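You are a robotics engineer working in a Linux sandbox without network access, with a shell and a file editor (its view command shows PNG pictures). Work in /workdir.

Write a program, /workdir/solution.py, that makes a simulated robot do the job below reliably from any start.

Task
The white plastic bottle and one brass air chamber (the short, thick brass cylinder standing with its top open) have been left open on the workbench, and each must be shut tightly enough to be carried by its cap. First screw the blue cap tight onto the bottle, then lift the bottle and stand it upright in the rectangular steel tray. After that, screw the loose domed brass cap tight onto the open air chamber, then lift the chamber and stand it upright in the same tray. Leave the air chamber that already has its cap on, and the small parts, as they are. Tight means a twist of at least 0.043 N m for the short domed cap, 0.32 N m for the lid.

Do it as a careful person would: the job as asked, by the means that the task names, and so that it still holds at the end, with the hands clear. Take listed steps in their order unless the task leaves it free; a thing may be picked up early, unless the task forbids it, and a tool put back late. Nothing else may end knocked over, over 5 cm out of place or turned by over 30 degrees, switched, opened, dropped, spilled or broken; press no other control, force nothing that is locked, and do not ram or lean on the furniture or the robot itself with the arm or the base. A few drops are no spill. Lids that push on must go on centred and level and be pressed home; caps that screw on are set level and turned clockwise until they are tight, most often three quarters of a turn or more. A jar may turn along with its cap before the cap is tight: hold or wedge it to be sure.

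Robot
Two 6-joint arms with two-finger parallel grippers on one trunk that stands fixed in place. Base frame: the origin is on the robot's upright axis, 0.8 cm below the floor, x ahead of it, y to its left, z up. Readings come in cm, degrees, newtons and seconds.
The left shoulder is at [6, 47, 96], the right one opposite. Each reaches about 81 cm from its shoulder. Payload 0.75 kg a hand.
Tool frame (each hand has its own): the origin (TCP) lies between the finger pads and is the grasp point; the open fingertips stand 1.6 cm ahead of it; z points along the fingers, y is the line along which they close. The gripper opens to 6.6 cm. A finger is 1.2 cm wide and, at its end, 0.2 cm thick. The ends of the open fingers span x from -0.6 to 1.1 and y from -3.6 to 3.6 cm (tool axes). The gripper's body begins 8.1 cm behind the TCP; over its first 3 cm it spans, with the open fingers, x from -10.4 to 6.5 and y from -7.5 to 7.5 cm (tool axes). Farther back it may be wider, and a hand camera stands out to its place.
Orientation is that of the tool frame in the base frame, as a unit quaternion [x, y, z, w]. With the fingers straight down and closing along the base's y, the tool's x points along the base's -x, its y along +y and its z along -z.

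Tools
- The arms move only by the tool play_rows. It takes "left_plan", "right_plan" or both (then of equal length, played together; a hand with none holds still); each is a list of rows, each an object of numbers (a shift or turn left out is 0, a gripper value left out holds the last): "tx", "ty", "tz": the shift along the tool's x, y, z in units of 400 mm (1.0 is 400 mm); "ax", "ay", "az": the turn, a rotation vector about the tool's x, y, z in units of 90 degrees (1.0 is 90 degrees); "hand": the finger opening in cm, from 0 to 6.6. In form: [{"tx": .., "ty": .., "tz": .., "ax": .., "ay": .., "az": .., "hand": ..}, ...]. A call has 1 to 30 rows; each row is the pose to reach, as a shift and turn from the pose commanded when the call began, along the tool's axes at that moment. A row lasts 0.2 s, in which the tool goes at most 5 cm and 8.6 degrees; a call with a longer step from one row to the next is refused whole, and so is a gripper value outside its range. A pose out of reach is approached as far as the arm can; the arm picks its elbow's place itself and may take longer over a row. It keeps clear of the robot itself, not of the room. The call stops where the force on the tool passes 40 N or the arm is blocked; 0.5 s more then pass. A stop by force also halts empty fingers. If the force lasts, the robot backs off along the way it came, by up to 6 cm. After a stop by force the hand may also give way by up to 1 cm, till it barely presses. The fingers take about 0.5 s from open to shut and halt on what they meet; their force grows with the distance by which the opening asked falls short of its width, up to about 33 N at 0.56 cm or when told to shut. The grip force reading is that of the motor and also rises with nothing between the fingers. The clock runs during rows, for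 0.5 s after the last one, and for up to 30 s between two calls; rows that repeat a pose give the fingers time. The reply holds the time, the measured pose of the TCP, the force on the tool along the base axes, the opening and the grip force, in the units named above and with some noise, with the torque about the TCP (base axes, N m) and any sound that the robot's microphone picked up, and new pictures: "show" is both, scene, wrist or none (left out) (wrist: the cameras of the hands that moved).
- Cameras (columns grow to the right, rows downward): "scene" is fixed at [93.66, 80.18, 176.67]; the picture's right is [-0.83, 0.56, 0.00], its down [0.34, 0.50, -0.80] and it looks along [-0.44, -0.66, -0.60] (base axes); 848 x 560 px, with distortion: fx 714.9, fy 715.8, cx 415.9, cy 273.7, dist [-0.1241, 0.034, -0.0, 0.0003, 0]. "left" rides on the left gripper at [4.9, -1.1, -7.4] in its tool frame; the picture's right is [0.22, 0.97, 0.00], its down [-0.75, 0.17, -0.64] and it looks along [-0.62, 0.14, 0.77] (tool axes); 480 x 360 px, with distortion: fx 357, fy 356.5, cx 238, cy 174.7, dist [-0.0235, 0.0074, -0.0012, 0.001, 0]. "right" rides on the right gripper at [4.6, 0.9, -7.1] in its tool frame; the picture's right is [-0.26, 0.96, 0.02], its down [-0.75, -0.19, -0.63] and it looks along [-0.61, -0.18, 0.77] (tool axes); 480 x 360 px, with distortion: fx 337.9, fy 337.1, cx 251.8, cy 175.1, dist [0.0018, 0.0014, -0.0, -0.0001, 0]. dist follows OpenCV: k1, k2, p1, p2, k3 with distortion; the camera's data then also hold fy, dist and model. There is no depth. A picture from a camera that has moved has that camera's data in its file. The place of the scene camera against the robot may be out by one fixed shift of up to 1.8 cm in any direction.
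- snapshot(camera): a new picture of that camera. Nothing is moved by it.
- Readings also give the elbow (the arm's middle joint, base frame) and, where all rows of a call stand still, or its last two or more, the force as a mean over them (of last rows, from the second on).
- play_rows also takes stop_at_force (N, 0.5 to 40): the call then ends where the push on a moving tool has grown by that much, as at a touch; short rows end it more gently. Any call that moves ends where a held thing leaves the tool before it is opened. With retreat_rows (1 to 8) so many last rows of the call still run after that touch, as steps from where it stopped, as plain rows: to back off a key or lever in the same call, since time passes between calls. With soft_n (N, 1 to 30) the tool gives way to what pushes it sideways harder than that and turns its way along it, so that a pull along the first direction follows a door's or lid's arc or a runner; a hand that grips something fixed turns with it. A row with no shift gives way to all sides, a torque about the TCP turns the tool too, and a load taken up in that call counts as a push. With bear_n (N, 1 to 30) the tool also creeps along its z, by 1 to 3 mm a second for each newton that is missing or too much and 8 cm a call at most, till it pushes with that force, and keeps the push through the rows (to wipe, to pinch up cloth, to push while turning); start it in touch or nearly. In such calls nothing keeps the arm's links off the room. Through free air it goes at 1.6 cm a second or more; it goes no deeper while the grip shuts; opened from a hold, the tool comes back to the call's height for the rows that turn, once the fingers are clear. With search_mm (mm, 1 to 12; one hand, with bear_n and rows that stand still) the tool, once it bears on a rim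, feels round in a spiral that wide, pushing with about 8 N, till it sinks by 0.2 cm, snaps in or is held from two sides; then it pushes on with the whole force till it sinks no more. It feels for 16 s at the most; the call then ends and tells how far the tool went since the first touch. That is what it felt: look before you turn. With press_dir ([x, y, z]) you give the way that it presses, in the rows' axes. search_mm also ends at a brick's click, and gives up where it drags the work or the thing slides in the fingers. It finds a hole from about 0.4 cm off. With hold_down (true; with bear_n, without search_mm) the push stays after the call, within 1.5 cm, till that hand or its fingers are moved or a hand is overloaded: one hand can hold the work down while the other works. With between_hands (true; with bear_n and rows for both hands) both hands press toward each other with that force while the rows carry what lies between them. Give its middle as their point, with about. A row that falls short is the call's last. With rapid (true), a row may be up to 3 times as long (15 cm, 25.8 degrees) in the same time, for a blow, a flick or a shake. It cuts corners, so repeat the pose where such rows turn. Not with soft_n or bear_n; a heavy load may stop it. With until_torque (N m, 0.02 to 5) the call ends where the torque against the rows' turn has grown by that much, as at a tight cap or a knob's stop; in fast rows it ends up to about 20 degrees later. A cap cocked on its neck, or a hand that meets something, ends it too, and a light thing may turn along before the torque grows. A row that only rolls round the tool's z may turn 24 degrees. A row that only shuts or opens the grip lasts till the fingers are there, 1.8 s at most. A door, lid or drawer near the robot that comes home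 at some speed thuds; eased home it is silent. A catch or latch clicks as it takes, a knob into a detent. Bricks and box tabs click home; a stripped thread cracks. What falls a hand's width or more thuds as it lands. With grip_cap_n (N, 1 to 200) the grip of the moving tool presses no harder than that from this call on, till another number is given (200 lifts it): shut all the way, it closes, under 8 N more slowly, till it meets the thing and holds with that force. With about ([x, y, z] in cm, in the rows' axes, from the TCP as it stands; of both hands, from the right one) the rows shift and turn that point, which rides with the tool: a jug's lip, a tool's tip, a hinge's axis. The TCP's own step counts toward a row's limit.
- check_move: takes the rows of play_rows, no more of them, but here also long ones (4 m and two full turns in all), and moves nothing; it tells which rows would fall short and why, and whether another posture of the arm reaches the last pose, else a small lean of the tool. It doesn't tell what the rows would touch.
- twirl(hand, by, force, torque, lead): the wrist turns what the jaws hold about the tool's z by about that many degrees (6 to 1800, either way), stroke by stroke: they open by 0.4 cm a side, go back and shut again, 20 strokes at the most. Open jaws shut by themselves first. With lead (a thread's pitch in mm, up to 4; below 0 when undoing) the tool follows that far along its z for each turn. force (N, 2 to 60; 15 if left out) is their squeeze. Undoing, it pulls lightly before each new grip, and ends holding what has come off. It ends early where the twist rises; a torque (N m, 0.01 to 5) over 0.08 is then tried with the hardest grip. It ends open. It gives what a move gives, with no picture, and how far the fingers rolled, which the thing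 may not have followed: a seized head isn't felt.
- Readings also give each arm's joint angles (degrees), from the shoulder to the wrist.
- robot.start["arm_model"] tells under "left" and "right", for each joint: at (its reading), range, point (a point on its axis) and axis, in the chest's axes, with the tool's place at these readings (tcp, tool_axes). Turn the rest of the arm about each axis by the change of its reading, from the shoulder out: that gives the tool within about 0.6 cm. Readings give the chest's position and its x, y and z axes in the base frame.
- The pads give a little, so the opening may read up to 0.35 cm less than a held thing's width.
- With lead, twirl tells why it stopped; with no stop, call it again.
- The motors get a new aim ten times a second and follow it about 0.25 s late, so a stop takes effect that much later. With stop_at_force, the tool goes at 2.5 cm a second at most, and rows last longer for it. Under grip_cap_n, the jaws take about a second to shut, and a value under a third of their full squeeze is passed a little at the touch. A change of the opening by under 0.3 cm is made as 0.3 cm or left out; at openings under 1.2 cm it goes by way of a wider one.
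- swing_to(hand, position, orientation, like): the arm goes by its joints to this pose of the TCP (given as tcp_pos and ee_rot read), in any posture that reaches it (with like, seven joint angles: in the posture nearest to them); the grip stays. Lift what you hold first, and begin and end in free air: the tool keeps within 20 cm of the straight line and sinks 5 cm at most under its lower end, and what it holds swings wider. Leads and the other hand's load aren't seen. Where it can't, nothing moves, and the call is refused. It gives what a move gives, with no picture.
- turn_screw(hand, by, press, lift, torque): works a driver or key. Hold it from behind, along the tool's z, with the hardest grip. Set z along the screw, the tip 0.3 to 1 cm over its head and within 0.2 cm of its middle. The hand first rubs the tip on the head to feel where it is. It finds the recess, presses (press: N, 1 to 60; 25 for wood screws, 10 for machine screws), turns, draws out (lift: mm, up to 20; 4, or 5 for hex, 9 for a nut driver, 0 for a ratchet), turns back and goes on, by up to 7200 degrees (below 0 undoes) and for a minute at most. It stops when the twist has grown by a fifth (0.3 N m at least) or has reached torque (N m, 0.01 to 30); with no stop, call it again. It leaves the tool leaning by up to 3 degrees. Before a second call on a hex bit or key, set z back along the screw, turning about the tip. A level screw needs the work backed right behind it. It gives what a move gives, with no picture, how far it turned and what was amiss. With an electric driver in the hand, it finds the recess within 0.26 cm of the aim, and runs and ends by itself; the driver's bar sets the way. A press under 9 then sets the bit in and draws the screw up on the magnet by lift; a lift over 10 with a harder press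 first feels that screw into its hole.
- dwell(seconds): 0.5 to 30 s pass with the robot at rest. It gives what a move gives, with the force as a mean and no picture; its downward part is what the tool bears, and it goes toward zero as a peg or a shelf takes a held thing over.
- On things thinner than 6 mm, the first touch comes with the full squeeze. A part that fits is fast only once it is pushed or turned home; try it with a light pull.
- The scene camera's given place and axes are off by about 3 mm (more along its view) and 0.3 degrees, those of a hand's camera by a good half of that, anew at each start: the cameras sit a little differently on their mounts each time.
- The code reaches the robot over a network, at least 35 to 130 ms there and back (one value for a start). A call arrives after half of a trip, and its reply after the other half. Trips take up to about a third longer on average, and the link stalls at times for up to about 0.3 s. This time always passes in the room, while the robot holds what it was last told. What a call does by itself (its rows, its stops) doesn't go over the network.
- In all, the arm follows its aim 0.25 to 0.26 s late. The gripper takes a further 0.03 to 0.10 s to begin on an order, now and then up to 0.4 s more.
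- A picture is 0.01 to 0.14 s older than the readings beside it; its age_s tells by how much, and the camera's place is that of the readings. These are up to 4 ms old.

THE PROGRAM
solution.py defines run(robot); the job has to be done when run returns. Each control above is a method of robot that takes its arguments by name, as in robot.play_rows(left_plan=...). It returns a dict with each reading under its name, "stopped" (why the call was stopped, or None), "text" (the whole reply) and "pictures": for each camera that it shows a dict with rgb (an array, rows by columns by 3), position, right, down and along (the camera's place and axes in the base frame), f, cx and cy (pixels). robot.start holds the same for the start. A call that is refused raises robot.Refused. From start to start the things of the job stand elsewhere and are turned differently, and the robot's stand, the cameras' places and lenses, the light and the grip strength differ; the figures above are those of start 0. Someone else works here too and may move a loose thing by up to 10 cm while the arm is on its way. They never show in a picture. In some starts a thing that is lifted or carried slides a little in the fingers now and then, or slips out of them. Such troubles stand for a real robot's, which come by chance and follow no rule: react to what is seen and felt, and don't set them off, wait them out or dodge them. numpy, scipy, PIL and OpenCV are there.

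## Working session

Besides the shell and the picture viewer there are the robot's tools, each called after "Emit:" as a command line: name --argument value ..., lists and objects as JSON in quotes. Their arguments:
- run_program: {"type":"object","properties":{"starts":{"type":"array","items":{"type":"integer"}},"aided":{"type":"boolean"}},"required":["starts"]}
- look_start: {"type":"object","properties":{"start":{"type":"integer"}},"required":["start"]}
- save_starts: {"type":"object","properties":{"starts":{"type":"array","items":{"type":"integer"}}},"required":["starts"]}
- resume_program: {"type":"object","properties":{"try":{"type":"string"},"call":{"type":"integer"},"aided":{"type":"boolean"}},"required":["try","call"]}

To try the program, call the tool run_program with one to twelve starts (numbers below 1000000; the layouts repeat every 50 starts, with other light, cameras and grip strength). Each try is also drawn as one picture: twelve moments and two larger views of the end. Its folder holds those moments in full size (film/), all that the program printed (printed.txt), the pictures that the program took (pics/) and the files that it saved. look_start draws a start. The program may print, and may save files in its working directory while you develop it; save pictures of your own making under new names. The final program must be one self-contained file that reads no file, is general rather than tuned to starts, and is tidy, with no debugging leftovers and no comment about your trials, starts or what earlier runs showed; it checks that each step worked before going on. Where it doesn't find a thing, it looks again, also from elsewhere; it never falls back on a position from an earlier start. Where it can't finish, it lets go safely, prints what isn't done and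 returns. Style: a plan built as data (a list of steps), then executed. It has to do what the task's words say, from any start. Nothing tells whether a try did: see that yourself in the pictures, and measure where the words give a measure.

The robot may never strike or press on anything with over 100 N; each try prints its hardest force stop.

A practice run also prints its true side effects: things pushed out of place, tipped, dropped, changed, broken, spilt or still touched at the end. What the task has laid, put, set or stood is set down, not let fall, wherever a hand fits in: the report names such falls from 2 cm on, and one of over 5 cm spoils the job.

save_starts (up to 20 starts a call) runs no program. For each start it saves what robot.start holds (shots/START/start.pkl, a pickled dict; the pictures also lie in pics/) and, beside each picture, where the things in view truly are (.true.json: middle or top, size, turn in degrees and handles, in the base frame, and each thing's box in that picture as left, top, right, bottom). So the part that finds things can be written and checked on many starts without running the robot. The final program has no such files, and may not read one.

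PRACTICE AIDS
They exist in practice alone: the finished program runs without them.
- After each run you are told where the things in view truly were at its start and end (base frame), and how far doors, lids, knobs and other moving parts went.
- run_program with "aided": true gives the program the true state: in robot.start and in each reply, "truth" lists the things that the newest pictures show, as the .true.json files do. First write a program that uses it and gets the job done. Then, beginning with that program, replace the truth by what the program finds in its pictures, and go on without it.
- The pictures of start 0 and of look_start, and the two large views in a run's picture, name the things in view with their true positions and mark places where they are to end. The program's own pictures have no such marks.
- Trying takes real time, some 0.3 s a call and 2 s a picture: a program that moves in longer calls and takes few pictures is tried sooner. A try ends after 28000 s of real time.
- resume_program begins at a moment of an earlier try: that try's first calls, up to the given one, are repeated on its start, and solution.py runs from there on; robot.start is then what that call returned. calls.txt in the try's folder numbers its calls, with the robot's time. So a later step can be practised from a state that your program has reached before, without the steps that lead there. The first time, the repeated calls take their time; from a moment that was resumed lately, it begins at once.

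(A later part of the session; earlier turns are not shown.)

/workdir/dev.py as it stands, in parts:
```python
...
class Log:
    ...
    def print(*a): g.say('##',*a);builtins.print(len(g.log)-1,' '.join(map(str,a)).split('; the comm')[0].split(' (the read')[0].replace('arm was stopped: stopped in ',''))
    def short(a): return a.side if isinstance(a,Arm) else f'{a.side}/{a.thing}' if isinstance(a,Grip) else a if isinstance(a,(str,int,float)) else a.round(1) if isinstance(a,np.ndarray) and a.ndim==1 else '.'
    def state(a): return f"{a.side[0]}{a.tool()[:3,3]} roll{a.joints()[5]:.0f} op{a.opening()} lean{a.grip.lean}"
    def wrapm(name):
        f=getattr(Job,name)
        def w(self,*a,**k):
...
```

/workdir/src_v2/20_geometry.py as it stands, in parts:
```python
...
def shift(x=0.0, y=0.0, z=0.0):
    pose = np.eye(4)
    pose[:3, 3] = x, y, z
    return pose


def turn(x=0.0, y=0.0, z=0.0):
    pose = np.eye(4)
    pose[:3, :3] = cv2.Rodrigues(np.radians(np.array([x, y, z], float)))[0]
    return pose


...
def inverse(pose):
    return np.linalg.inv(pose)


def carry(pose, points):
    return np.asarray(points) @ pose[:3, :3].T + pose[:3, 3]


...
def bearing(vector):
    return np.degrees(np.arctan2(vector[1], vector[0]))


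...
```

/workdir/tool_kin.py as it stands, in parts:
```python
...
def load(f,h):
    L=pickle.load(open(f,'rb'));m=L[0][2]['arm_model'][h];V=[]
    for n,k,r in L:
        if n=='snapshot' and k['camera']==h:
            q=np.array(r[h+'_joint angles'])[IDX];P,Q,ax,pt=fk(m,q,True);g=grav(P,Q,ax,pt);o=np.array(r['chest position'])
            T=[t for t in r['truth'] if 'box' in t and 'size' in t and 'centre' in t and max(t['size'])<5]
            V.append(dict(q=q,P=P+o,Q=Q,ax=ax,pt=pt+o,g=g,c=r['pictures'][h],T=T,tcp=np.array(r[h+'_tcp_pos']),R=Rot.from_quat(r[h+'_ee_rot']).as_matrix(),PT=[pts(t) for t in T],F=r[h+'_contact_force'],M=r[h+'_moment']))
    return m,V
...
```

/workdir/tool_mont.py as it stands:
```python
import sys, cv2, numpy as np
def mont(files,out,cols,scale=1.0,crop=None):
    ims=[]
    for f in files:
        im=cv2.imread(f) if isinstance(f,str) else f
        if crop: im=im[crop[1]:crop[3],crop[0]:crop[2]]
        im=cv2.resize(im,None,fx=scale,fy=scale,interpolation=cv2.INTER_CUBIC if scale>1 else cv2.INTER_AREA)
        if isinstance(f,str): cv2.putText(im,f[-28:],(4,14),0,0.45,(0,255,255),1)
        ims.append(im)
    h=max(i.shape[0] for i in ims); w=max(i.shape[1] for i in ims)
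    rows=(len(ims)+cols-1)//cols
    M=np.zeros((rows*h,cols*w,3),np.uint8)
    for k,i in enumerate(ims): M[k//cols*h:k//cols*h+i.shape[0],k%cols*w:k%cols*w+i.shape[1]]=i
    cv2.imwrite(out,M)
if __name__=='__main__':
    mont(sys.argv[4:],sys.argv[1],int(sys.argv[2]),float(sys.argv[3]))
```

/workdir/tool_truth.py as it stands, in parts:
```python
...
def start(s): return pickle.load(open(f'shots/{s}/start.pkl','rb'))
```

Emit:
run_program --starts '[3,34,55,58,59,62]' --aided true

```text
start 3: the program ran to its end; ended at 514 s after 295 calls; force stops 0; side effects: none; picture: runs/028_start3/film.png
truly, at the start (base frame, cm): bottle of cleaning concentrate middle [36.8, -3.6, 96.1], turned 26.0 degrees; parts tray top [40.5, -18.9, 88.1], turned 108.0 degrees; air chamber middle [47.8, 27.3, 89.8], turned -85.0 degrees; lid middle [38.5, 13.2, 88.5], turned -85.0 degrees; steel parts tray middle [40.5, -18.9, 88.8], turned 108.0 degrees; short domed cap middle [40.3, 28.4, 89.6], turned -85.0 degrees; threaded pipe nipple middle [55.3, 14.4, 88.3], turned -72.0 degrees; threaded pipe nipple middle [55.9, 13.2, 88.3], turned -72.0 degrees; threaded pipe nipple middle [56.6, 12.1, 88.3], turned -72.0 degrees; threaded pipe nipple middle [57.0, 10.8, 88.3], turned -76.0 degrees; threaded pipe nipple middle [57.2, 9.5, 88.3], turned -76.0 degrees; threaded pipe nipple middle [57.9, 8.3, 88.3], turned -75.0 degrees; threaded pipe nipple middle [58.2, 7.0, 88.3], turned -75.0 degrees; threaded pipe nipple middle [58.5, 5.8, 88.3], turned -75.0 degrees; threaded pipe nipple middle [59.3, 16.4, 88.3], turned -68.0 degrees; threaded pipe nipple middle [59.3, 4.7, 88.3], turned -75.0 degrees
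truly, at the end (base frame, cm): bottle of cleaning concentrate middle [40.1, -15.7, 96.5], turned 14.0 degrees; parts tray top [40.5, -18.9, 88.1], turned 108.0 degrees; air chamber middle [40.4, -23.6, 90.2], turned 54.0 degrees; lid middle [40.1, -15.7, 104.4], turned 51.0 degrees; short domed cap middle [40.4, -23.6, 93.8], turned -153.0 degrees; steel parts tray middle [40.5, -18.9, 88.8], turned 108.0 degrees; parts scale tare button middle [27.0, 72.0, 89.6], slid to -0.0 (shut 0.0, open 0.2); wire basket middle [54.6, 52.7, 92.3], turned -85.0 degrees; clamp ram middle [64.8, -37.8, 104.7], slid to 0.0 (shut 0.0, open 3.2)
truly, parts that move: parts scale tare button slides from 0 (shut) to 2 (open) mm: -0 at the start, -0 to -0 on the way, -0 at the end; cleaner timer turns from 0 (shut) to 270 (open) degrees: 0 at the start, 0 to 0 on the way, 0 at the end; clamp ram slides from 0 (shut) to 32 (open) mm: 0 at the start, 0 to 0 on the way, 0 at the end; vent button slides from 0 (shut) to 4 (open) mm: -0 at the start, -0 to -0 on the way, -0 at the end; clamp lever turns from 0 (shut) to 90 (open) degrees: 0 at the start, 0 to 0 on the way, 0 at the end; sealing pad slides from 0 (shut) to 13 (open) mm: -0 at the start, -0 to -0 on the way, -0 at the end; hand pump slides from 0 (shut) to 40 (open) mm: -0 at the start, -0 to -0 on the way, -0 at the end
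119 capped bottle: tight at 0.56 N m
247 capped air chamber: tight at 0.16 N m

start 34: the program ran to its end; ended at 551 s after 305 calls; force stops 0; side effects: none; picture: runs/028_start34/film.png
truly, at the start (base frame, cm): bottle of cleaning concentrate middle [44.5, -4.3, 96.6], turned 74.0 degrees; parts tray top [44.8, -21.1, 88.6], turned 72.0 degrees; air chamber middle [49.9, 20.5, 90.3], turned -35.0 degrees; lid middle [41.9, 13.6, 89.0], turned -96.0 degrees; steel parts tray middle [44.8, -21.1, 89.3], turned 72.0 degrees; short domed cap middle [46.5, 28.3, 90.2], turned -96.0 degrees; threaded pipe nipple middle [58.6, 11.7, 88.9], turned -83.0 degrees; threaded pipe nipple middle [59.0, 10.4, 88.9], turned -83.0 degrees; threaded pipe nipple middle [59.4, 9.2, 88.9], turned -83.0 degrees; threaded pipe nipple middle [59.6, 7.8, 88.9], turned -87.0 degrees; threaded pipe nipple middle [59.5, 6.5, 88.9], turned -87.0 degrees; threaded pipe nipple middle [60.0, 5.2, 88.9], turned -85.0 degrees; threaded pipe nipple middle [60.0, 3.9, 88.9], turned -86.0 degrees; knurled ring nut middle [60.5, -4.6, 88.6], turned -98.0 degrees; threaded pipe nipple middle [60.1, 2.6, 88.9], turned -85.0 degrees; threaded pipe nipple middle [60.7, 1.4, 88.9], turned -86.0 degrees
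truly, at the end (base frame, cm): bottle of cleaning concentrate middle [46.5, -18.2, 97.0], turned 61.0 degrees; parts tray top [44.8, -21.1, 88.6], turned 72.0 degrees; air chamber middle [41.6, -25.1, 90.7], turned 121.0 degrees; short domed cap middle [41.6, -25.1, 94.3], turned -156.0 degrees; lid middle [46.5, -18.2, 105.0], turned -1.0 degrees; clamp ram middle [58.3, -41.4, 105.2], slid to 0.0 (shut 0.0, open 3.2); hand pump middle [56.2, -51.2, 100.6], slid to -0.0 (shut 0.0, open 4.0); clamp lever middle [60.5, -39.3, 109.3], turned to 0.0 degrees (shut 0.0, open 90.0); sealing pad middle [58.3, -41.4, 98.5], slid to -0.0 (shut 0.0, open 1.3); steel parts tray middle [44.8, -21.1, 89.3], turned 72.0 degrees; lid of the wax tin middle [50.3, -59.6, 90.2], turned -96.0 degrees; vent button middle [55.7, -46.6, 91.5], slid to -0.0 (shut 0.0, open 0.4); tin of wax middle [50.3, -59.6, 89.3], turned -96.0 degrees
truly, parts that move: clamp ram slides from 0 (shut) to 32 (open) mm: 0 at the start, 0 to 0 on the way, 0 at the end; hand pump slides from 0 (shut) to 40 (open) mm: -0 at the start, -0 to -0 on the way, -0 at the end; clamp lever turns from 0 (shut) to 90 (open) degrees: 0 at the start, 0 to 0 on the way, 0 at the end; sealing pad slides from 0 (shut) to 13 (open) mm: -0 at the start, -0 to -0 on the way, -0 at the end; vent button slides from 0 (shut) to 4 (open) mm: -0 at the start, -0 to -0 on the way, -0 at the end; cleaner timer turns from 0 (shut) to 270 (open) degrees: 0 at the start, 0 to 0 on the way, 0 at the end
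120 capped bottle: tight at 0.61 N m
256 capped air chamber: tight at 0.22 N m

start 55: the program ran to its end; ended at 579 s after 361 calls; force stops 0; side effects: none; picture: runs/028_start55/film.png
truly, at the start (base frame, cm): bottle of cleaning concentrate middle [30.7, 4.8, 95.6], turned 81.0 degrees; parts tray top [42.4, -19.7, 87.6], turned 150.0 degrees; air chamber middle [44.4, 32.1, 89.3], turned 47.0 degrees; lid middle [36.4, 18.1, 88.0], turned -88.0 degrees; short domed cap middle [38.7, 33.2, 89.2], turned -88.0 degrees; hand pump middle [60.0, -43.9, 99.5], slid to -0.0 (shut 0.0, open 4.0); clamp ram middle [60.6, -33.9, 104.2], slid to 0.0 (shut 0.0, open 3.2); clamp lever middle [62.5, -31.6, 108.2], turned to 0.0 degrees (shut 0.0, open 90.0); lid of the wax tin middle [55.4, -53.1, 89.1], turned -88.0 degrees; tin of wax middle [55.4, -53.1, 88.3], turned -88.0 degrees; sealing pad middle [60.6, -33.9, 97.5], slid to -0.0 (shut 0.0, open 1.3); threaded pipe nipple middle [53.1, 18.6, 87.8], turned -74.0 degrees; threaded pipe nipple middle [53.7, 17.4, 87.8], turned -74.0 degrees; vent button middle [58.8, -39.5, 90.4], slid to -0.0 (shut 0.0, open 0.4); threaded pipe nipple middle [54.3, 16.3, 87.8], turned -74.0 degrees; threaded pipe nipple middle [54.7, 14.9, 87.8], turned -78.0 degrees
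truly, at the end (base frame, cm): bottle of cleaning concentrate middle [45.8, -20.8, 96.0], turned 48.0 degrees; parts tray top [42.4, -19.7, 87.6], turned 150.0 degrees; air chamber middle [38.0, -18.9, 89.7], turned -178.0 degrees; lid middle [45.8, -20.8, 103.9], turned 107.0 degrees; short domed cap middle [38.0, -18.9, 93.3], turned -175.0 degrees; steel parts tray middle [42.4, -19.7, 88.3], turned 150.0 degrees; clamp ram middle [60.6, -33.9, 104.2], slid to 0.0 (shut 0.0, open 3.2); hand pump middle [60.0, -43.9, 99.5], slid to -0.0 (shut 0.0, open 4.0); wire basket middle [53.9, 56.9, 91.8], turned -88.0 degrees; clamp lever middle [62.5, -31.6, 108.2], turned to 0.0 degrees (shut 0.0, open 90.0); parts scale tare button middle [27.2, 77.3, 89.1], slid to -0.0 (shut 0.0, open 0.2); sealing pad middle [60.6, -33.9, 97.5], slid to -0.0 (shut 0.0, open 1.3); lid of the wax tin middle [55.4, -53.1, 89.1], turned -88.0 degrees
truly, parts that move: hand pump slides from 0 (shut) to 40 (open) mm: -0 at the start, -0 to -0 on the way, -0 at the end; clamp ram slides from 0 (shut) to 32 (open) mm: 0 at the start, 0 to 0 on the way, 0 at the end; clamp lever turns from 0 (shut) to 90 (open) degrees: 0 at the start, 0 to 0 on the way, 0 at the end; sealing pad slides from 0 (shut) to 13 (open) mm: -0 at the start, -0 to -0 on the way, -0 at the end; vent button slides from 0 (shut) to 4 (open) mm: -0 at the start, -0 to -0 on the way, -0 at the end; gauge needle turns from 0 (shut) to 275 (open) degrees: -0 at the start, -0 to -0 on the way, -0 at the end; parts scale tare button slides from 0 (shut) to 2 (open) mm: -0 at the start, -0 to -0 on the way, -0 at the end; cleaner timer turns from 0 (shut) to 270 (open) degrees: 0 at the start, 0 to 0 on the way, 0 at the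 end
141 capped bottle: tight at 0.56 N m
177 the air chamber is not seen where it should be
316 capped air chamber: tight at 0.20 N m

start 58: the program ran to its end; ended at 515 s after 290 calls; force stops 0; side effects: none; picture: runs/028_start58/film.png
truly, at the start (base frame, cm): bottle of cleaning concentrate middle [33.9, -11.8, 95.6], turned 68.0 degrees; parts tray top [37.5, -33.6, 87.6], turned -34.0 degrees; air chamber middle [45.9, 17.5, 89.3], turned -110.0 degrees; steel parts tray middle [37.5, -33.6, 88.3], turned -34.0 degrees; parts scale tare button middle [35.6, 68.5, 89.1], slid to -0.0 (shut 0.0, open 0.2); short domed cap middle [42.4, 23.5, 89.2], turned -94.0 degrees; clamp lever middle [59.3, -43.5, 108.3], turned to 0.0 degrees (shut 0.0, open 90.0); clamp ram middle [57.1, -45.6, 104.2], slid to 0.0 (shut 0.0, open 3.2); wire basket middle [60.0, 45.4, 91.9], turned -94.0 degrees; parts scale middle [44.5, 73.4, 88.1], turned -94.0 degrees; knurled ring nut middle [55.5, -7.0, 87.6], turned -45.0 degrees; lid middle [38.5, 8.7, 88.0], turned -94.0 degrees; sealing pad middle [57.1, -45.6, 97.5], slid to -0.0 (shut 0.0, open 1.3); short burner tube middle [60.1, -16.8, 87.9], turned 78.0 degrees; burner tube middle [60.6, -15.4, 87.8], turned 71.0 degrees; burner tube middle [61.4, -13.9, 87.8], turned -98.0 degrees
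truly, at the end (base frame, cm): bottle of cleaning concentrate middle [40.7, -34.7, 96.0], turned 35.0 degrees; parts tray top [37.5, -33.6, 87.6], turned -35.0 degrees; air chamber middle [32.4, -31.5, 89.7], turned 17.0 degrees; lid middle [40.7, -34.7, 104.0], turned 19.0 degrees; short domed cap middle [32.4, -31.5, 93.3], turned 179.0 degrees; steel parts tray middle [37.5, -33.6, 88.3], turned -35.0 degrees; clamp ram middle [57.1, -45.6, 104.2], slid to 0.0 (shut 0.0, open 3.2); clamp lever middle [59.3, -43.5, 108.3], turned to 0.0 degrees (shut 0.0, open 90.0); hand pump middle [55.5, -55.5, 99.5], slid to -0.0 (shut 0.0, open 4.0); sealing pad middle [57.1, -45.6, 97.5], slid to -0.0 (shut 0.0, open 1.3); parts scale tare button middle [35.6, 68.5, 89.1], slid to -0.0 (shut 0.0, open 0.2); vent button middle [54.8, -51.0, 90.5], slid to -0.0 (shut 0.0, open 0.4); lid of the wax tin middle [50.0, -64.2, 89.2], turned -94.0 degrees; tin of wax middle [50.0, -64.2, 88.3], turned -94.0 degrees
truly, parts that move: parts scale tare button slides from 0 (shut) to 2 (open) mm: -0 at the start, -0 to -0 on the way, -0 at the end; clamp lever turns from 0 (shut) to 90 (open) degrees: 0 at the start, 0 to 0 on the way, 0 at the end; clamp ram slides from 0 (shut) to 32 (open) mm: 0 at the start, 0 to 0 on the way, 0 at the end; sealing pad slides from 0 (shut) to 13 (open) mm: -0 at the start, -0 to -0 on the way, -0 at the end; hand pump slides from 0 (shut) to 40 (open) mm: -0 at the start, -0 to -0 on the way, -0 at the end; vent button slides from 0 (shut) to 4 (open) mm: -0 at the start, -0 to -0 on the way, -0 at the end; gauge needle turns from 0 (shut) to 275 (open) degrees: -0 at the start, -0 to -0 on the way, -0 at the end
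127 capped bottle: tight at 0.55 N m
245 capped air chamber: tight at 0.21 N m

start 59: the program ran to its end; ended at 507 s after 308 calls; force stops 0; side effects: none; picture: runs/028_start59/film.png
truly, at the start (base frame, cm): bottle of cleaning concentrate middle [46.4, 2.5, 96.2], turned 143.0 degrees; parts tray top [40.6, -15.8, 88.2], turned 53.0 degrees; air chamber middle [47.7, 24.4, 89.9], turned -105.0 degrees; lid middle [38.6, 12.2, 88.6], turned -92.0 degrees; steel parts tray middle [40.6, -15.8, 88.9], turned 53.0 degrees; short domed cap middle [42.2, 27.1, 89.8], turned -92.0 degrees; threaded pipe nipple middle [55.4, 11.3, 88.4], turned -79.0 degrees; knurled ring nut middle [56.7, -5.3, 88.2], turned -127.0 degrees; threaded pipe nipple middle [55.8, 10.1, 88.4], turned -79.0 degrees; threaded pipe nipple middle [56.4, 8.9, 88.4], turned -79.0 degrees; threaded pipe nipple middle [56.6, 7.5, 88.4], turned -83.0 degrees; threaded pipe nipple middle [56.6, 6.2, 88.4], turned -83.0 degrees; threaded pipe nipple middle [57.5, 2.4, 88.4], turned -82.0 degrees; threaded pipe nipple middle [58.2, 1.2, 88.4], turned -82.0 degrees; threaded pipe nipple middle [57.3, 3.6, 88.4], turned -83.0 degrees; threaded pipe nipple middle [57.2, 4.9, 88.4], turned -82.0 degrees
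truly, at the end (base frame, cm): bottle of cleaning concentrate middle [43.2, -13.6, 96.6], turned 122.0 degrees; parts tray top [40.6, -15.8, 88.2], turned 53.0 degrees; air chamber middle [36.5, -18.4, 90.3], turned 56.0 degrees; short domed cap middle [36.5, -18.4, 93.9], turned -140.0 degrees; lid middle [43.2, -13.6, 104.5], turned 22.0 degrees; clamp ram middle [58.4, -41.7, 104.8], slid to 0.0 (shut 0.0, open 3.2); clamp lever middle [60.4, -39.5, 108.8], turned to 0.0 degrees (shut 0.0, open 90.0); hand pump middle [56.9, -51.6, 100.1], slid to -0.0 (shut 0.0, open 4.0); sealing pad middle [58.4, -41.7, 98.1], slid to -0.0 (shut 0.0, open 1.3); parts scale tare button middle [34.5, 72.0, 89.7], slid to -0.0 (shut 0.0, open 0.2); steel parts tray middle [40.6, -15.8, 88.9], turned 53.0 degrees; vent button middle [56.1, -47.1, 91.0], slid to -0.0 (shut 0.0, open 0.4); lid of the wax tin middle [51.6, -60.4, 89.8], turned -92.0 degrees; tin of wax middle [51.6, -60.4, 88.9], turned -92.0 degrees
truly, parts that move: parts scale tare button slides from 0 (shut) to 2 (open) mm: -0 at the start, -0 to -0 on the way, -0 at the end; clamp ram slides from 0 (shut) to 32 (open) mm: 0 at the start, 0 to 0 on the way, 0 at the end; clamp lever turns from 0 (shut) to 90 (open) degrees: 0 at the start, 0 to 0 on the way, 0 at the end; cleaner timer turns from 0 (shut) to 270 (open) degrees: 0 at the start, 0 to 0 on the way, 0 at the end; sealing pad slides from 0 (shut) to 13 (open) mm: -0 at the start, -0 to -0 on the way, -0 at the end; vent button slides from 0 (shut) to 4 (open) mm: -0 at the start, -0 to -0 on the way, -0 at the end; hand pump slides from 0 (shut) to 40 (open) mm: -0 at the start, -0 to -0 on the way, -0 at the end
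128 capped bottle: tight at 0.58 N m
259 capped air chamber: tight at 0.17 N m

start 62: the program ran to its end; ended at 345 s after 199 calls; force stops 0; side effects: none; picture: runs/028_start62/film.png
truly, at the start (base frame, cm): bottle of cleaning concentrate middle [40.4, -16.6, 97.3], turned 14.0 degrees; parts tray top [44.5, -31.3, 89.3], turned 5.0 degrees; air chamber middle [51.4, -0.2, 91.0], turned 131.0 degrees; parts scale tare button middle [37.0, 51.0, 90.8], slid to -0.0 (shut 0.0, open 0.2); parts scale middle [45.7, 56.4, 89.8], turned -91.0 degrees; steel parts tray middle [44.5, -31.3, 90.0], turned 5.0 degrees; lid middle [42.5, -8.6, 89.7], turned -91.0 degrees; short domed cap middle [45.8, 6.4, 90.9], turned -91.0 degrees; vice jaw middle [38.1, 84.5, 95.9], slid to 0.0 (shut 0.0, open 8.0); threaded pipe nipple middle [60.7, -14.2, 89.6], turned -82.0 degrees; threaded pipe nipple middle [61.6, -18.0, 89.6], turned -80.0 degrees; threaded pipe nipple middle [61.4, -16.7, 89.6], turned -81.0 degrees; threaded pipe nipple middle [59.3, -9.1, 89.6], turned -78.0 degrees; threaded pipe nipple middle [59.8, -10.3, 89.6], turned -78.0 degrees; threaded pipe nipple middle [61.3, -15.4, 89.6], turned -80.0 degrees; threaded pipe nipple middle [60.7, -12.9, 89.6], turned -82.0 degrees
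truly, at the end (base frame, cm): bottle of cleaning concentrate middle [38.2, 18.7, 97.3], turned 19.0 degrees; parts tray top [44.5, -31.3, 89.3], turned 5.0 degrees; air chamber middle [51.4, -0.2, 91.0], turned 131.0 degrees; parts scale tare button middle [37.0, 51.0, 90.8], slid to -0.0 (shut 0.0, open 0.2); steel parts tray middle [44.5, -31.3, 90.0], turned 5.0 degrees; parts scale middle [45.7, 56.4, 89.8], turned -91.0 degrees
truly, parts that move: parts scale tare button slides from 0 (shut) to 2 (open) mm: -0 at the start, -0 to -0 on the way, -0 at the end; vice jaw slides from 0 (shut) to 80 (open) mm: 0 at the start, 0 to 0 on the way, 0 at the end; cleaner timer turns from 0 (shut) to 270 (open) degrees: 0 at the start, 0 to 0 on the way, 0 at the end
70 there is no free place for the blue cap
133 there is no free place for the blue cap
194 there is no free place for the blue cap
199 not done: set the blue cap on the bottle; screw the blue cap tight; stand the bottle in the tray; set the domed cap on the air chamber; screw the domed cap tight; stand the air chamber in the tray
```

View /workdir/runs/028_start62/film.png

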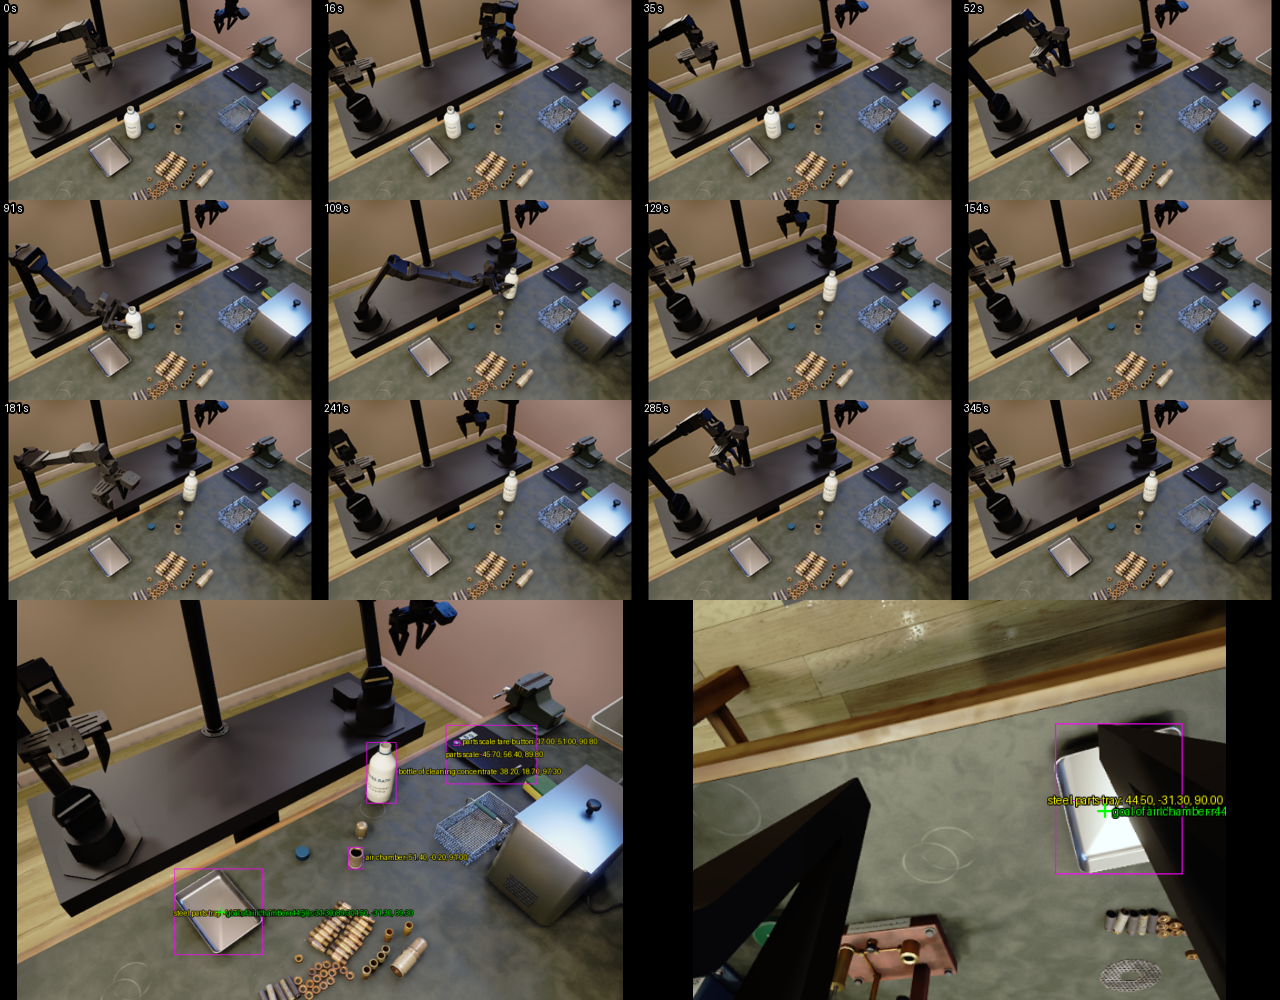

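Emit:
save_starts --starts '[50,51,52,53,54,56,57,60,61,62,63,64,65,66,67,68,69,112,162,212]'

```text
shots/50: start.pkl, pics/000_scene.true.json, pics/000_right.true.json, pics/000_left.true.json
shots/51: start.pkl, pics/000_scene.true.json, pics/000_right.true.json, pics/000_left.true.json
shots/52: start.pkl, pics/000_scene.true.json, pics/000_right.true.json, pics/000_left.true.json
shots/53: start.pkl, pics/000_scene.true.json, pics/000_right.true.json, pics/000_left.true.json
shots/54: start.pkl, pics/000_scene.true.json, pics/000_right.true.json, pics/000_left.true.json
shots/56: start.pkl, pics/000_scene.true.json, pics/000_right.true.json, pics/000_left.true.json
shots/57: start.pkl, pics/000_scene.true.json, pics/000_right.true.json, pics/000_left.true.json
shots/60: start.pkl, pics/000_scene.true.json, pics/000_right.true.json, pics/000_left.true.json
shots/61: start.pkl, pics/000_scene.true.json, pics/000_right.true.json, pics/000_left.true.json
shots/62: start.pkl, pics/000_scene.true.json, pics/000_right.true.json, pics/000_left.true.json
shots/63: start.pkl, pics/000_scene.true.json, pics/000_right.true.json, pics/000_left.true.json
shots/64: start.pkl, pics/000_scene.true.json, pics/000_right.true.json, pics/000_left.true.json
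shots/65: start.pkl, pics/000_scene.true.json, pics/000_right.true.json, pics/000_left.true.json
shots/66: start.pkl, pics/000_scene.true.json, pics/000_right.true.json, pics/000_left.true.json
shots/67: start.pkl, pics/000_scene.true.json, pics/000_right.true.json, pics/000_left.true.json
shots/68: start.pkl, pics/000_scene.true.json, pics/000_right.true.json, pics/000_left.true.json
shots/69: start.pkl, pics/000_scene.true.json, pics/000_right.true.json, pics/000_left.true.json
shots/112: start.pkl, pics/000_scene.true.json, pics/000_right.true.json, pics/000_left.true.json
shots/162: start.pkl, pics/000_scene.true.json, pics/000_right.true.json, pics/000_left.true.json
shots/212: start.pkl, pics/000_scene.true.json, pics/000_right.true.json, pics/000_left.true.json
```

```bash
cd /workdir; cat > t_dist.py <<'E'
import json,glob,numpy as np,sys
N={'bottle of cleaning concentrate':'B','lid':'L','air chamber':'C','short domed cap':'D','parts tray':'T'}
def lay(s):
    d={}
    for f in glob.glob(f'shots/{s}/pics/*.true.json'):
        for t in json.load(open(f))['things']:
            if t['name'] in N: d[N[t['name']]]=np.r_[(t.get('centre') or t['top'])[:2],t['yaw']]
    return d
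S=sorted(int(p.split('/')[1]) for p in glob.glob('shots/*'))
if __name__=='__main__':
  for k in range(36):
    ss=[s for s in S if s%50==k]
    print(k,*['%d:(%.0f %.0f %.0f)'%(s,*(lay(s)['L']+[0,0,90])) for s in ss],end=' | ' if len(ss)<2 else '\n')
E
python t_dist.py; python - <<'E'
import pickle
for s in (12,62,112,162,212):
    d=pickle.load(open(f'/workdir/shots/{s}/start.pkl','rb'));print(s,d['left_tcp_pos'],d['right_tcp_pos'],d['pictures']['scene']['position'])
E
```

```text
0 0:(42 14 0) 50:(42 14 0)
1 1:(40 11 5) 51:(40 11 5)
2 2:(37 20 3) 52:(37 20 3)
3 3:(38 13 5) 53:(38 13 5)
4 4:(37 7 5) 54:(37 7 5)
5 5:(36 18 2) | 6 6:(43 11 -4) 56:(42 6 -4)
7 7:(39 8 -3) 57:(39 8 -3)
8 8:(38 9 -4) | 9 9:(39 12 -2) | 10 10:(44 8 4) 60:(44 8 4)
11 11:(39 14 -1) 61:(39 14 -1)
12 12:(33 12 -1) 62:(42 -9 -1) 112:(33 12 -1) 162:(33 12 -1) 212:(33 12 -1)
13 13:(39 19 -1) 63:(39 19 -1)
14 14:(41 15 -6) 64:(41 15 -6)
15 15:(36 21 4) 65:(36 21 4)
16 16:(42 16 -3) 66:(42 16 -4)
17 17:(35 9 -3) 67:(40 9 -3)
18 18:(41 8 -4) 68:(51 7 -4)
19 19:(40 11 -6) 69:(40 11 -6)
20 20:(43 6 -3) | 21 21:(37 16 4) | 22 22:(39 16 2) | 23 23:(34 11 2) | 24 24:(37 18 3) | 25 25:(40 15 -5) | 26 26:(34 15 -2) | 27 27:(41 17 -1) | 28 28:(42 10 -6) | 29 29:(39 12 1) | 30 30:(34 16 1) | 31 31:(38 13 1) | 32 32:(41 16 -4) | 33 33:(42 5 -6) | 34 34:(42 14 -6) | 35 35:(42 4 6) | 12 [29.88, 19.13, 115.34] [30.03, -46.98, 115.79] [ 75.01 -61.22 151.47]
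62 [30.07, 46.96, 115.99] [27.3, -22.59, 116.49] [ 92.1  -41.55 167.7 ]
112 [29.44, 19.81, 115.27] [30.02, -46.95, 115.8] [ 68.43 -59.43 159.96]
162 [30.56, 18.0, 114.49] [28.08, -7.37, 114.47] [ 70.15 -35.55 157.91]
212 [30.92, 17.41, 115.66] [30.03, -46.97, 115.78] [ 67.76 -56.53 163.57]
```

Emit:
save_starts --starts '[70,71,72,73,74,75,76,77,78,79,80,81,82,83,84,85,100,101,102,103]'

```text
shots/70: start.pkl, pics/000_scene.true.json, pics/000_right.true.json, pics/000_left.true.json
shots/71: start.pkl, pics/000_scene.true.json, pics/000_right.true.json, pics/000_left.true.json
shots/72: start.pkl, pics/000_scene.true.json, pics/000_right.true.json, pics/000_left.true.json
shots/73: start.pkl, pics/000_scene.true.json, pics/000_right.true.json, pics/000_left.true.json
shots/74: start.pkl, pics/000_scene.true.json, pics/000_right.true.json, pics/000_left.true.json
shots/75: start.pkl, pics/000_scene.true.json, pics/000_right.true.json, pics/000_left.true.json
shots/76: start.pkl, pics/000_scene.true.json, pics/000_right.true.json, pics/000_left.true.json
shots/77: start.pkl, pics/000_scene.true.json, pics/000_right.true.json, pics/000_left.true.json
shots/78: start.pkl, pics/000_scene.true.json, pics/000_right.true.json, pics/000_left.true.json
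shots/79: start.pkl, pics/000_scene.true.json, pics/000_right.true.json, pics/000_left.true.json
shots/80: start.pkl, pics/000_scene.true.json, pics/000_right.true.json, pics/000_left.true.json
shots/81: start.pkl, pics/000_scene.true.json, pics/000_right.true.json, pics/000_left.true.json
shots/82: start.pkl, pics/000_scene.true.json, pics/000_right.true.json, pics/000_left.true.json
shots/83: start.pkl, pics/000_scene.true.json, pics/000_right.true.json, pics/000_left.true.json
shots/84: start.pkl, pics/000_scene.true.json, pics/000_right.true.json, pics/000_left.true.json
shots/85: start.pkl, pics/000_scene.true.json, pics/000_right.true.json, pics/000_left.true.json
shots/100: start.pkl, pics/000_scene.true.json, pics/000_right.true.json, pics/000_left.true.json
shots/101: start.pkl, pics/000_scene.true.json, pics/000_right.true.json, pics/000_left.true.json
shots/102: start.pkl, pics/000_scene.true.json, pics/000_right.true.json, pics/000_left.true.json
shots/103: start.pkl, pics/000_scene.true.json, pics/000_right.true.json, pics/000_left.true.json
```

Emit:
save_starts --starts '[104,105,106,107,108,109,110,111,113,114,115,116,117,118,119,120,121,122,123,124]'

```text
shots/104: start.pkl, pics/000_scene.true.json, pics/000_right.true.json, pics/000_left.true.json
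shots/105: start.pkl, pics/000_scene.true.json, pics/000_right.true.json, pics/000_left.true.json
shots/106: start.pkl, pics/000_scene.true.json, pics/000_right.true.json, pics/000_left.true.json
shots/107: start.pkl, pics/000_scene.true.json, pics/000_right.true.json, pics/000_left.true.json
shots/108: start.pkl, pics/000_scene.true.json, pics/000_right.true.json, pics/000_left.true.json
shots/109: start.pkl, pics/000_scene.true.json, pics/000_right.true.json, pics/000_left.true.json
shots/110: start.pkl, pics/000_scene.true.json, pics/000_right.true.json, pics/000_left.true.json
shots/111: start.pkl, pics/000_scene.true.json, pics/000_right.true.json, pics/000_left.true.json
shots/113: start.pkl, pics/000_scene.true.json, pics/000_right.true.json, pics/000_left.true.json
shots/114: start.pkl, pics/000_scene.true.json, pics/000_right.true.json, pics/000_left.true.json
shots/115: start.pkl, pics/000_scene.true.json, pics/000_right.true.json, pics/000_left.true.json
shots/116: start.pkl, pics/000_scene.true.json, pics/000_right.true.json, pics/000_left.true.json
shots/117: start.pkl, pics/000_scene.true.json, pics/000_right.true.json, pics/000_left.true.json
shots/118: start.pkl, pics/000_scene.true.json, pics/000_right.true.json, pics/000_left.true.json
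shots/119: start.pkl, pics/000_scene.true.json, pics/000_right.true.json, pics/000_left.true.json
shots/120: start.pkl, pics/000_scene.true.json, pics/000_right.true.json, pics/000_left.true.json
shots/121: start.pkl, pics/000_scene.true.json, pics/000_right.true.json, pics/000_left.true.json
shots/122: start.pkl, pics/000_scene.true.json, pics/000_right.true.json, pics/000_left.true.json
shots/123: start.pkl, pics/000_scene.true.json, pics/000_right.true.json, pics/000_left.true.json
shots/124: start.pkl, pics/000_scene.true.json, pics/000_right.true.json, pics/000_left.true.json
```

Emit:
save_starts --starts '[125,126,127,128,129,130,131,132,133,134,135,156,167,168,170,173,176,180,183,185]'

```text
shots/125: start.pkl, pics/000_scene.true.json, pics/000_right.true.json, pics/000_left.true.json
shots/126: start.pkl, pics/000_scene.true.json, pics/000_right.true.json, pics/000_left.true.json
shots/127: start.pkl, pics/000_scene.true.json, pics/000_right.true.json, pics/000_left.true.json
shots/128: start.pkl, pics/000_scene.true.json, pics/000_right.true.json, pics/000_left.true.json
shots/129: start.pkl, pics/000_scene.true.json, pics/000_right.true.json, pics/000_left.true.json
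shots/130: start.pkl, pics/000_scene.true.json, pics/000_right.true.json, pics/000_left.true.json
shots/131: start.pkl, pics/000_scene.true.json, pics/000_right.true.json, pics/000_left.true.json
shots/132: start.pkl, pics/000_scene.true.json, pics/000_right.true.json, pics/000_left.true.json
shots/133: start.pkl, pics/000_scene.true.json, pics/000_right.true.json, pics/000_left.true.json
shots/134: start.pkl, pics/000_scene.true.json, pics/000_right.true.json, pics/000_left.true.json
shots/135: start.pkl, pics/000_scene.true.json, pics/000_right.true.json, pics/000_left.true.json
shots/156: start.pkl, pics/000_scene.true.json, pics/000_right.true.json, pics/000_left.true.json
shots/167: start.pkl, pics/000_scene.true.json, pics/000_right.true.json, pics/000_left.true.json
shots/168: start.pkl, pics/000_scene.true.json, pics/000_right.true.json, pics/000_left.true.json
shots/170: start.pkl, pics/000_scene.true.json, pics/000_right.true.json, pics/000_left.true.json
shots/173: start.pkl, pics/000_scene.true.json, pics/000_right.true.json, pics/000_left.true.json
shots/176: start.pkl, pics/000_scene.true.json, pics/000_right.true.json, pics/000_left.true.json
shots/180: start.pkl, pics/000_scene.true.json, pics/000_right.true.json, pics/000_left.true.json
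shots/183: start.pkl, pics/000_scene.true.json, pics/000_right.true.json, pics/000_left.true.json
shots/185: start.pkl, pics/000_scene.true.json, pics/000_right.true.json, pics/000_left.true.json
```

Emit:
save_starts --starts '[500000,500001,500002,500003,500004,500005,500006,500007,500008,500009,500010,500011,500012,500013,500014,500015,500016,500017,500018,500019]'

```text
shots/500000: start.pkl, pics/000_scene.true.json, pics/000_right.true.json, pics/000_left.true.json
shots/500001: start.pkl, pics/000_scene.true.json, pics/000_right.true.json, pics/000_left.true.json
shots/500002: start.pkl, pics/000_scene.true.json, pics/000_right.true.json, pics/000_left.true.json
shots/500003: start.pkl, pics/000_scene.true.json, pics/000_right.true.json, pics/000_left.true.json
shots/500004: start.pkl, pics/000_scene.true.json, pics/000_right.true.json, pics/000_left.true.json
shots/500005: start.pkl, pics/000_scene.true.json, pics/000_right.true.json, pics/000_left.true.json
shots/500006: start.pkl, pics/000_scene.true.json, pics/000_right.true.json, pics/000_left.true.json
shots/500007: start.pkl, pics/000_scene.true.json, pics/000_right.true.json, pics/000_left.true.json
shots/500008: start.pkl, pics/000_scene.true.json, pics/000_right.true.json, pics/000_left.true.json
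shots/500009: start.pkl, pics/000_scene.true.json, pics/000_right.true.json, pics/000_left.true.json
shots/500010: start.pkl, pics/000_scene.true.json, pics/000_right.true.json, pics/000_left.true.json
shots/500011: start.pkl, pics/000_scene.true.json, pics/000_right.true.json, pics/000_left.true.json
shots/500012: start.pkl, pics/000_scene.true.json, pics/000_right.true.json, pics/000_left.true.json
shots/500013: start.pkl, pics/000_scene.true.json, pics/000_right.true.json, pics/000_left.true.json
shots/500014: start.pkl, pics/000_scene.true.json, pics/000_right.true.json, pics/000_left.true.json
shots/500015: start.pkl, pics/000_scene.true.json, pics/000_right.true.json, pics/000_left.true.json
shots/500016: start.pkl, pics/000_scene.true.json, pics/000_right.true.json, pics/000_left.true.json
shots/500017: start.pkl, pics/000_scene.true.json, pics/000_right.true.json, pics/000_left.true.json
shots/500018: start.pkl, pics/000_scene.true.json, pics/000_right.true.json, pics/000_left.true.json
shots/500019: start.pkl, pics/000_scene.true.json, pics/000_right.true.json, pics/000_left.true.json
```

```bash
cd /workdir && python - <<'E'
from t_dist import *
n=0
for k in range(36):
    ss=[s for s in S if s%50==k];L={s:lay(s) for s in ss};n+=len(ss)
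    o=['%d:(%.0f %.0f %.0f)'%(s,*(L[s]['L']-L[k]['L'])) for s in ss if np.abs(L[s]['L']-L[k]['L']).max()>1.5]
    if o: print(k,len(ss),L[k]['L'],*o)
print(n)
E
```

```text
6 5 [ 42.8  10.7 -94. ] 56:(-0 -5 0) 500006:(-0 -5 0)
12 6 [ 32.9  11.6 -91. ] 62:(10 -20 0) 500012:(5 -5 0)
17 5 [ 35.1   8.9 -93. ] 67:(5 -0 0)
18 5 [ 40.9   8.1 -94. ] 68:(10 -1 0)
20 4 [ 43.3   5.7 -93. ] 120:(-5 -5 0)
26 4 [ 33.9  14.8 -92. ] 176:(20 -6 0)
33 4 [ 42.5   4.6 -96. ] 133:(0 5 0)
136
```

```bash
cd /workdir; python - <<'E'
from t_dist import *
for s in (56,62,500012,67,68,120,176):
    d=lay(s);print(s,*['%s(%.0f %.0f) l%.0f r%.0f'%(k,*v[:2],np.hypot(v[0]-6,v[1]-47),np.hypot(v[0]-6,v[1]+47)) for k,v in sorted(d.items())],sep='  ')
E
export OMP_NUM_THREADS=1; python - <<'E'
from offl import *
import t_dist
pts=[];E=[]
for r in glob.glob('runs/02[5-8]_*'):
    S=pickle.load(open(r+'/state.pkl','rb'));s=int(r.split('start')[1]);L=pickle.load(open(r+'/log.pkl','rb'))
    t=[t for t in L[0][2]['truth'] if t['name']=='lid'][0];F=inverse(shift(*t['centre'][:2],S[1])@turn(z=t['yaw']+90))
    b=S[2];pts.append(carry(F,b['clutter']));E.append((np.array(t['centre'])@b['inward']-b['edge'],bearing(F[:3,:3]@b['inward'])))
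print(np.array(E).T.round(1))
pickle.dump(pts,open('clutter.pkl','wb'))
im=np.zeros((130*6,70*6),np.float32)
for p in pts:
    m=np.zeros_like(im)
    for x,y,_ in p: cv2.circle(m,(int((x+20)*6),int((55-y)*6)),4,1,-1)
    im+=m
im=cv2.cvtColor(np.clip(im*12+60*(im>0),0,255).astype(np.uint8),8);cv2.circle(im,(120,330),9,(255,0,0),-1);cv2.imwrite('v/cl.png',cv2.rotate(im,2))
E
```

```text
56  B(38 -15) l69 r45  C(50 16) l54 r77  D(47 20) l49 r79  L(42 6) l55 r64  T(50 -18) l79 r52
62  B(40 -17) l72 r46  C(51 -0) l65 r65  D(46 6) l57 r67  L(42 -9) l67 r53  T(44 -31) l87 r42
500012  B(36 -2) l57 r54  C(47 15) l52 r74  D(41 22) l43 r77  L(38 6) l51 r62  T(40 -16) l72 r46
67  B(34 -15) l68 r43  C(45 11) l53 r70  D(44 23) l45 r80  L(40 9) l51 r65  T(45 -31) l87 r42
68  B(54 -8) l73 r62  C(57 11) l63 r77  D(55 22) l55 r85  L(51 7) l60 r70  T(52 -25) l85 r51
120  B(29 -17) l68 r38  C(49 4) l61 r67  L(38 1) l56 r58  T(37 -35) l88 r33
176  B(47 9) l56 r69  C(66 22) l65 r91  D(57 24) l56 r88  L(54 9) l61 r74  T(59 -25) l89 r58
[[10.4 10.9 10.2 10.5 10.  10.5 10.5 11.  10.1 10.2 10.9 10.1 10.5  9.9 10.7 10.7 10.4 10.2 10.3 10.4 10.3 10.2 10.  10.4]
 [-0.   0.  -0.  -0.  -0.  -0.  -0.   0.5  0.  -0.5  1.  -0.5 -0.5  0.5 -1.   0.5 -0.5 -0.5  0.   1.5 -0.5 -0.   0.   0.5]]
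```

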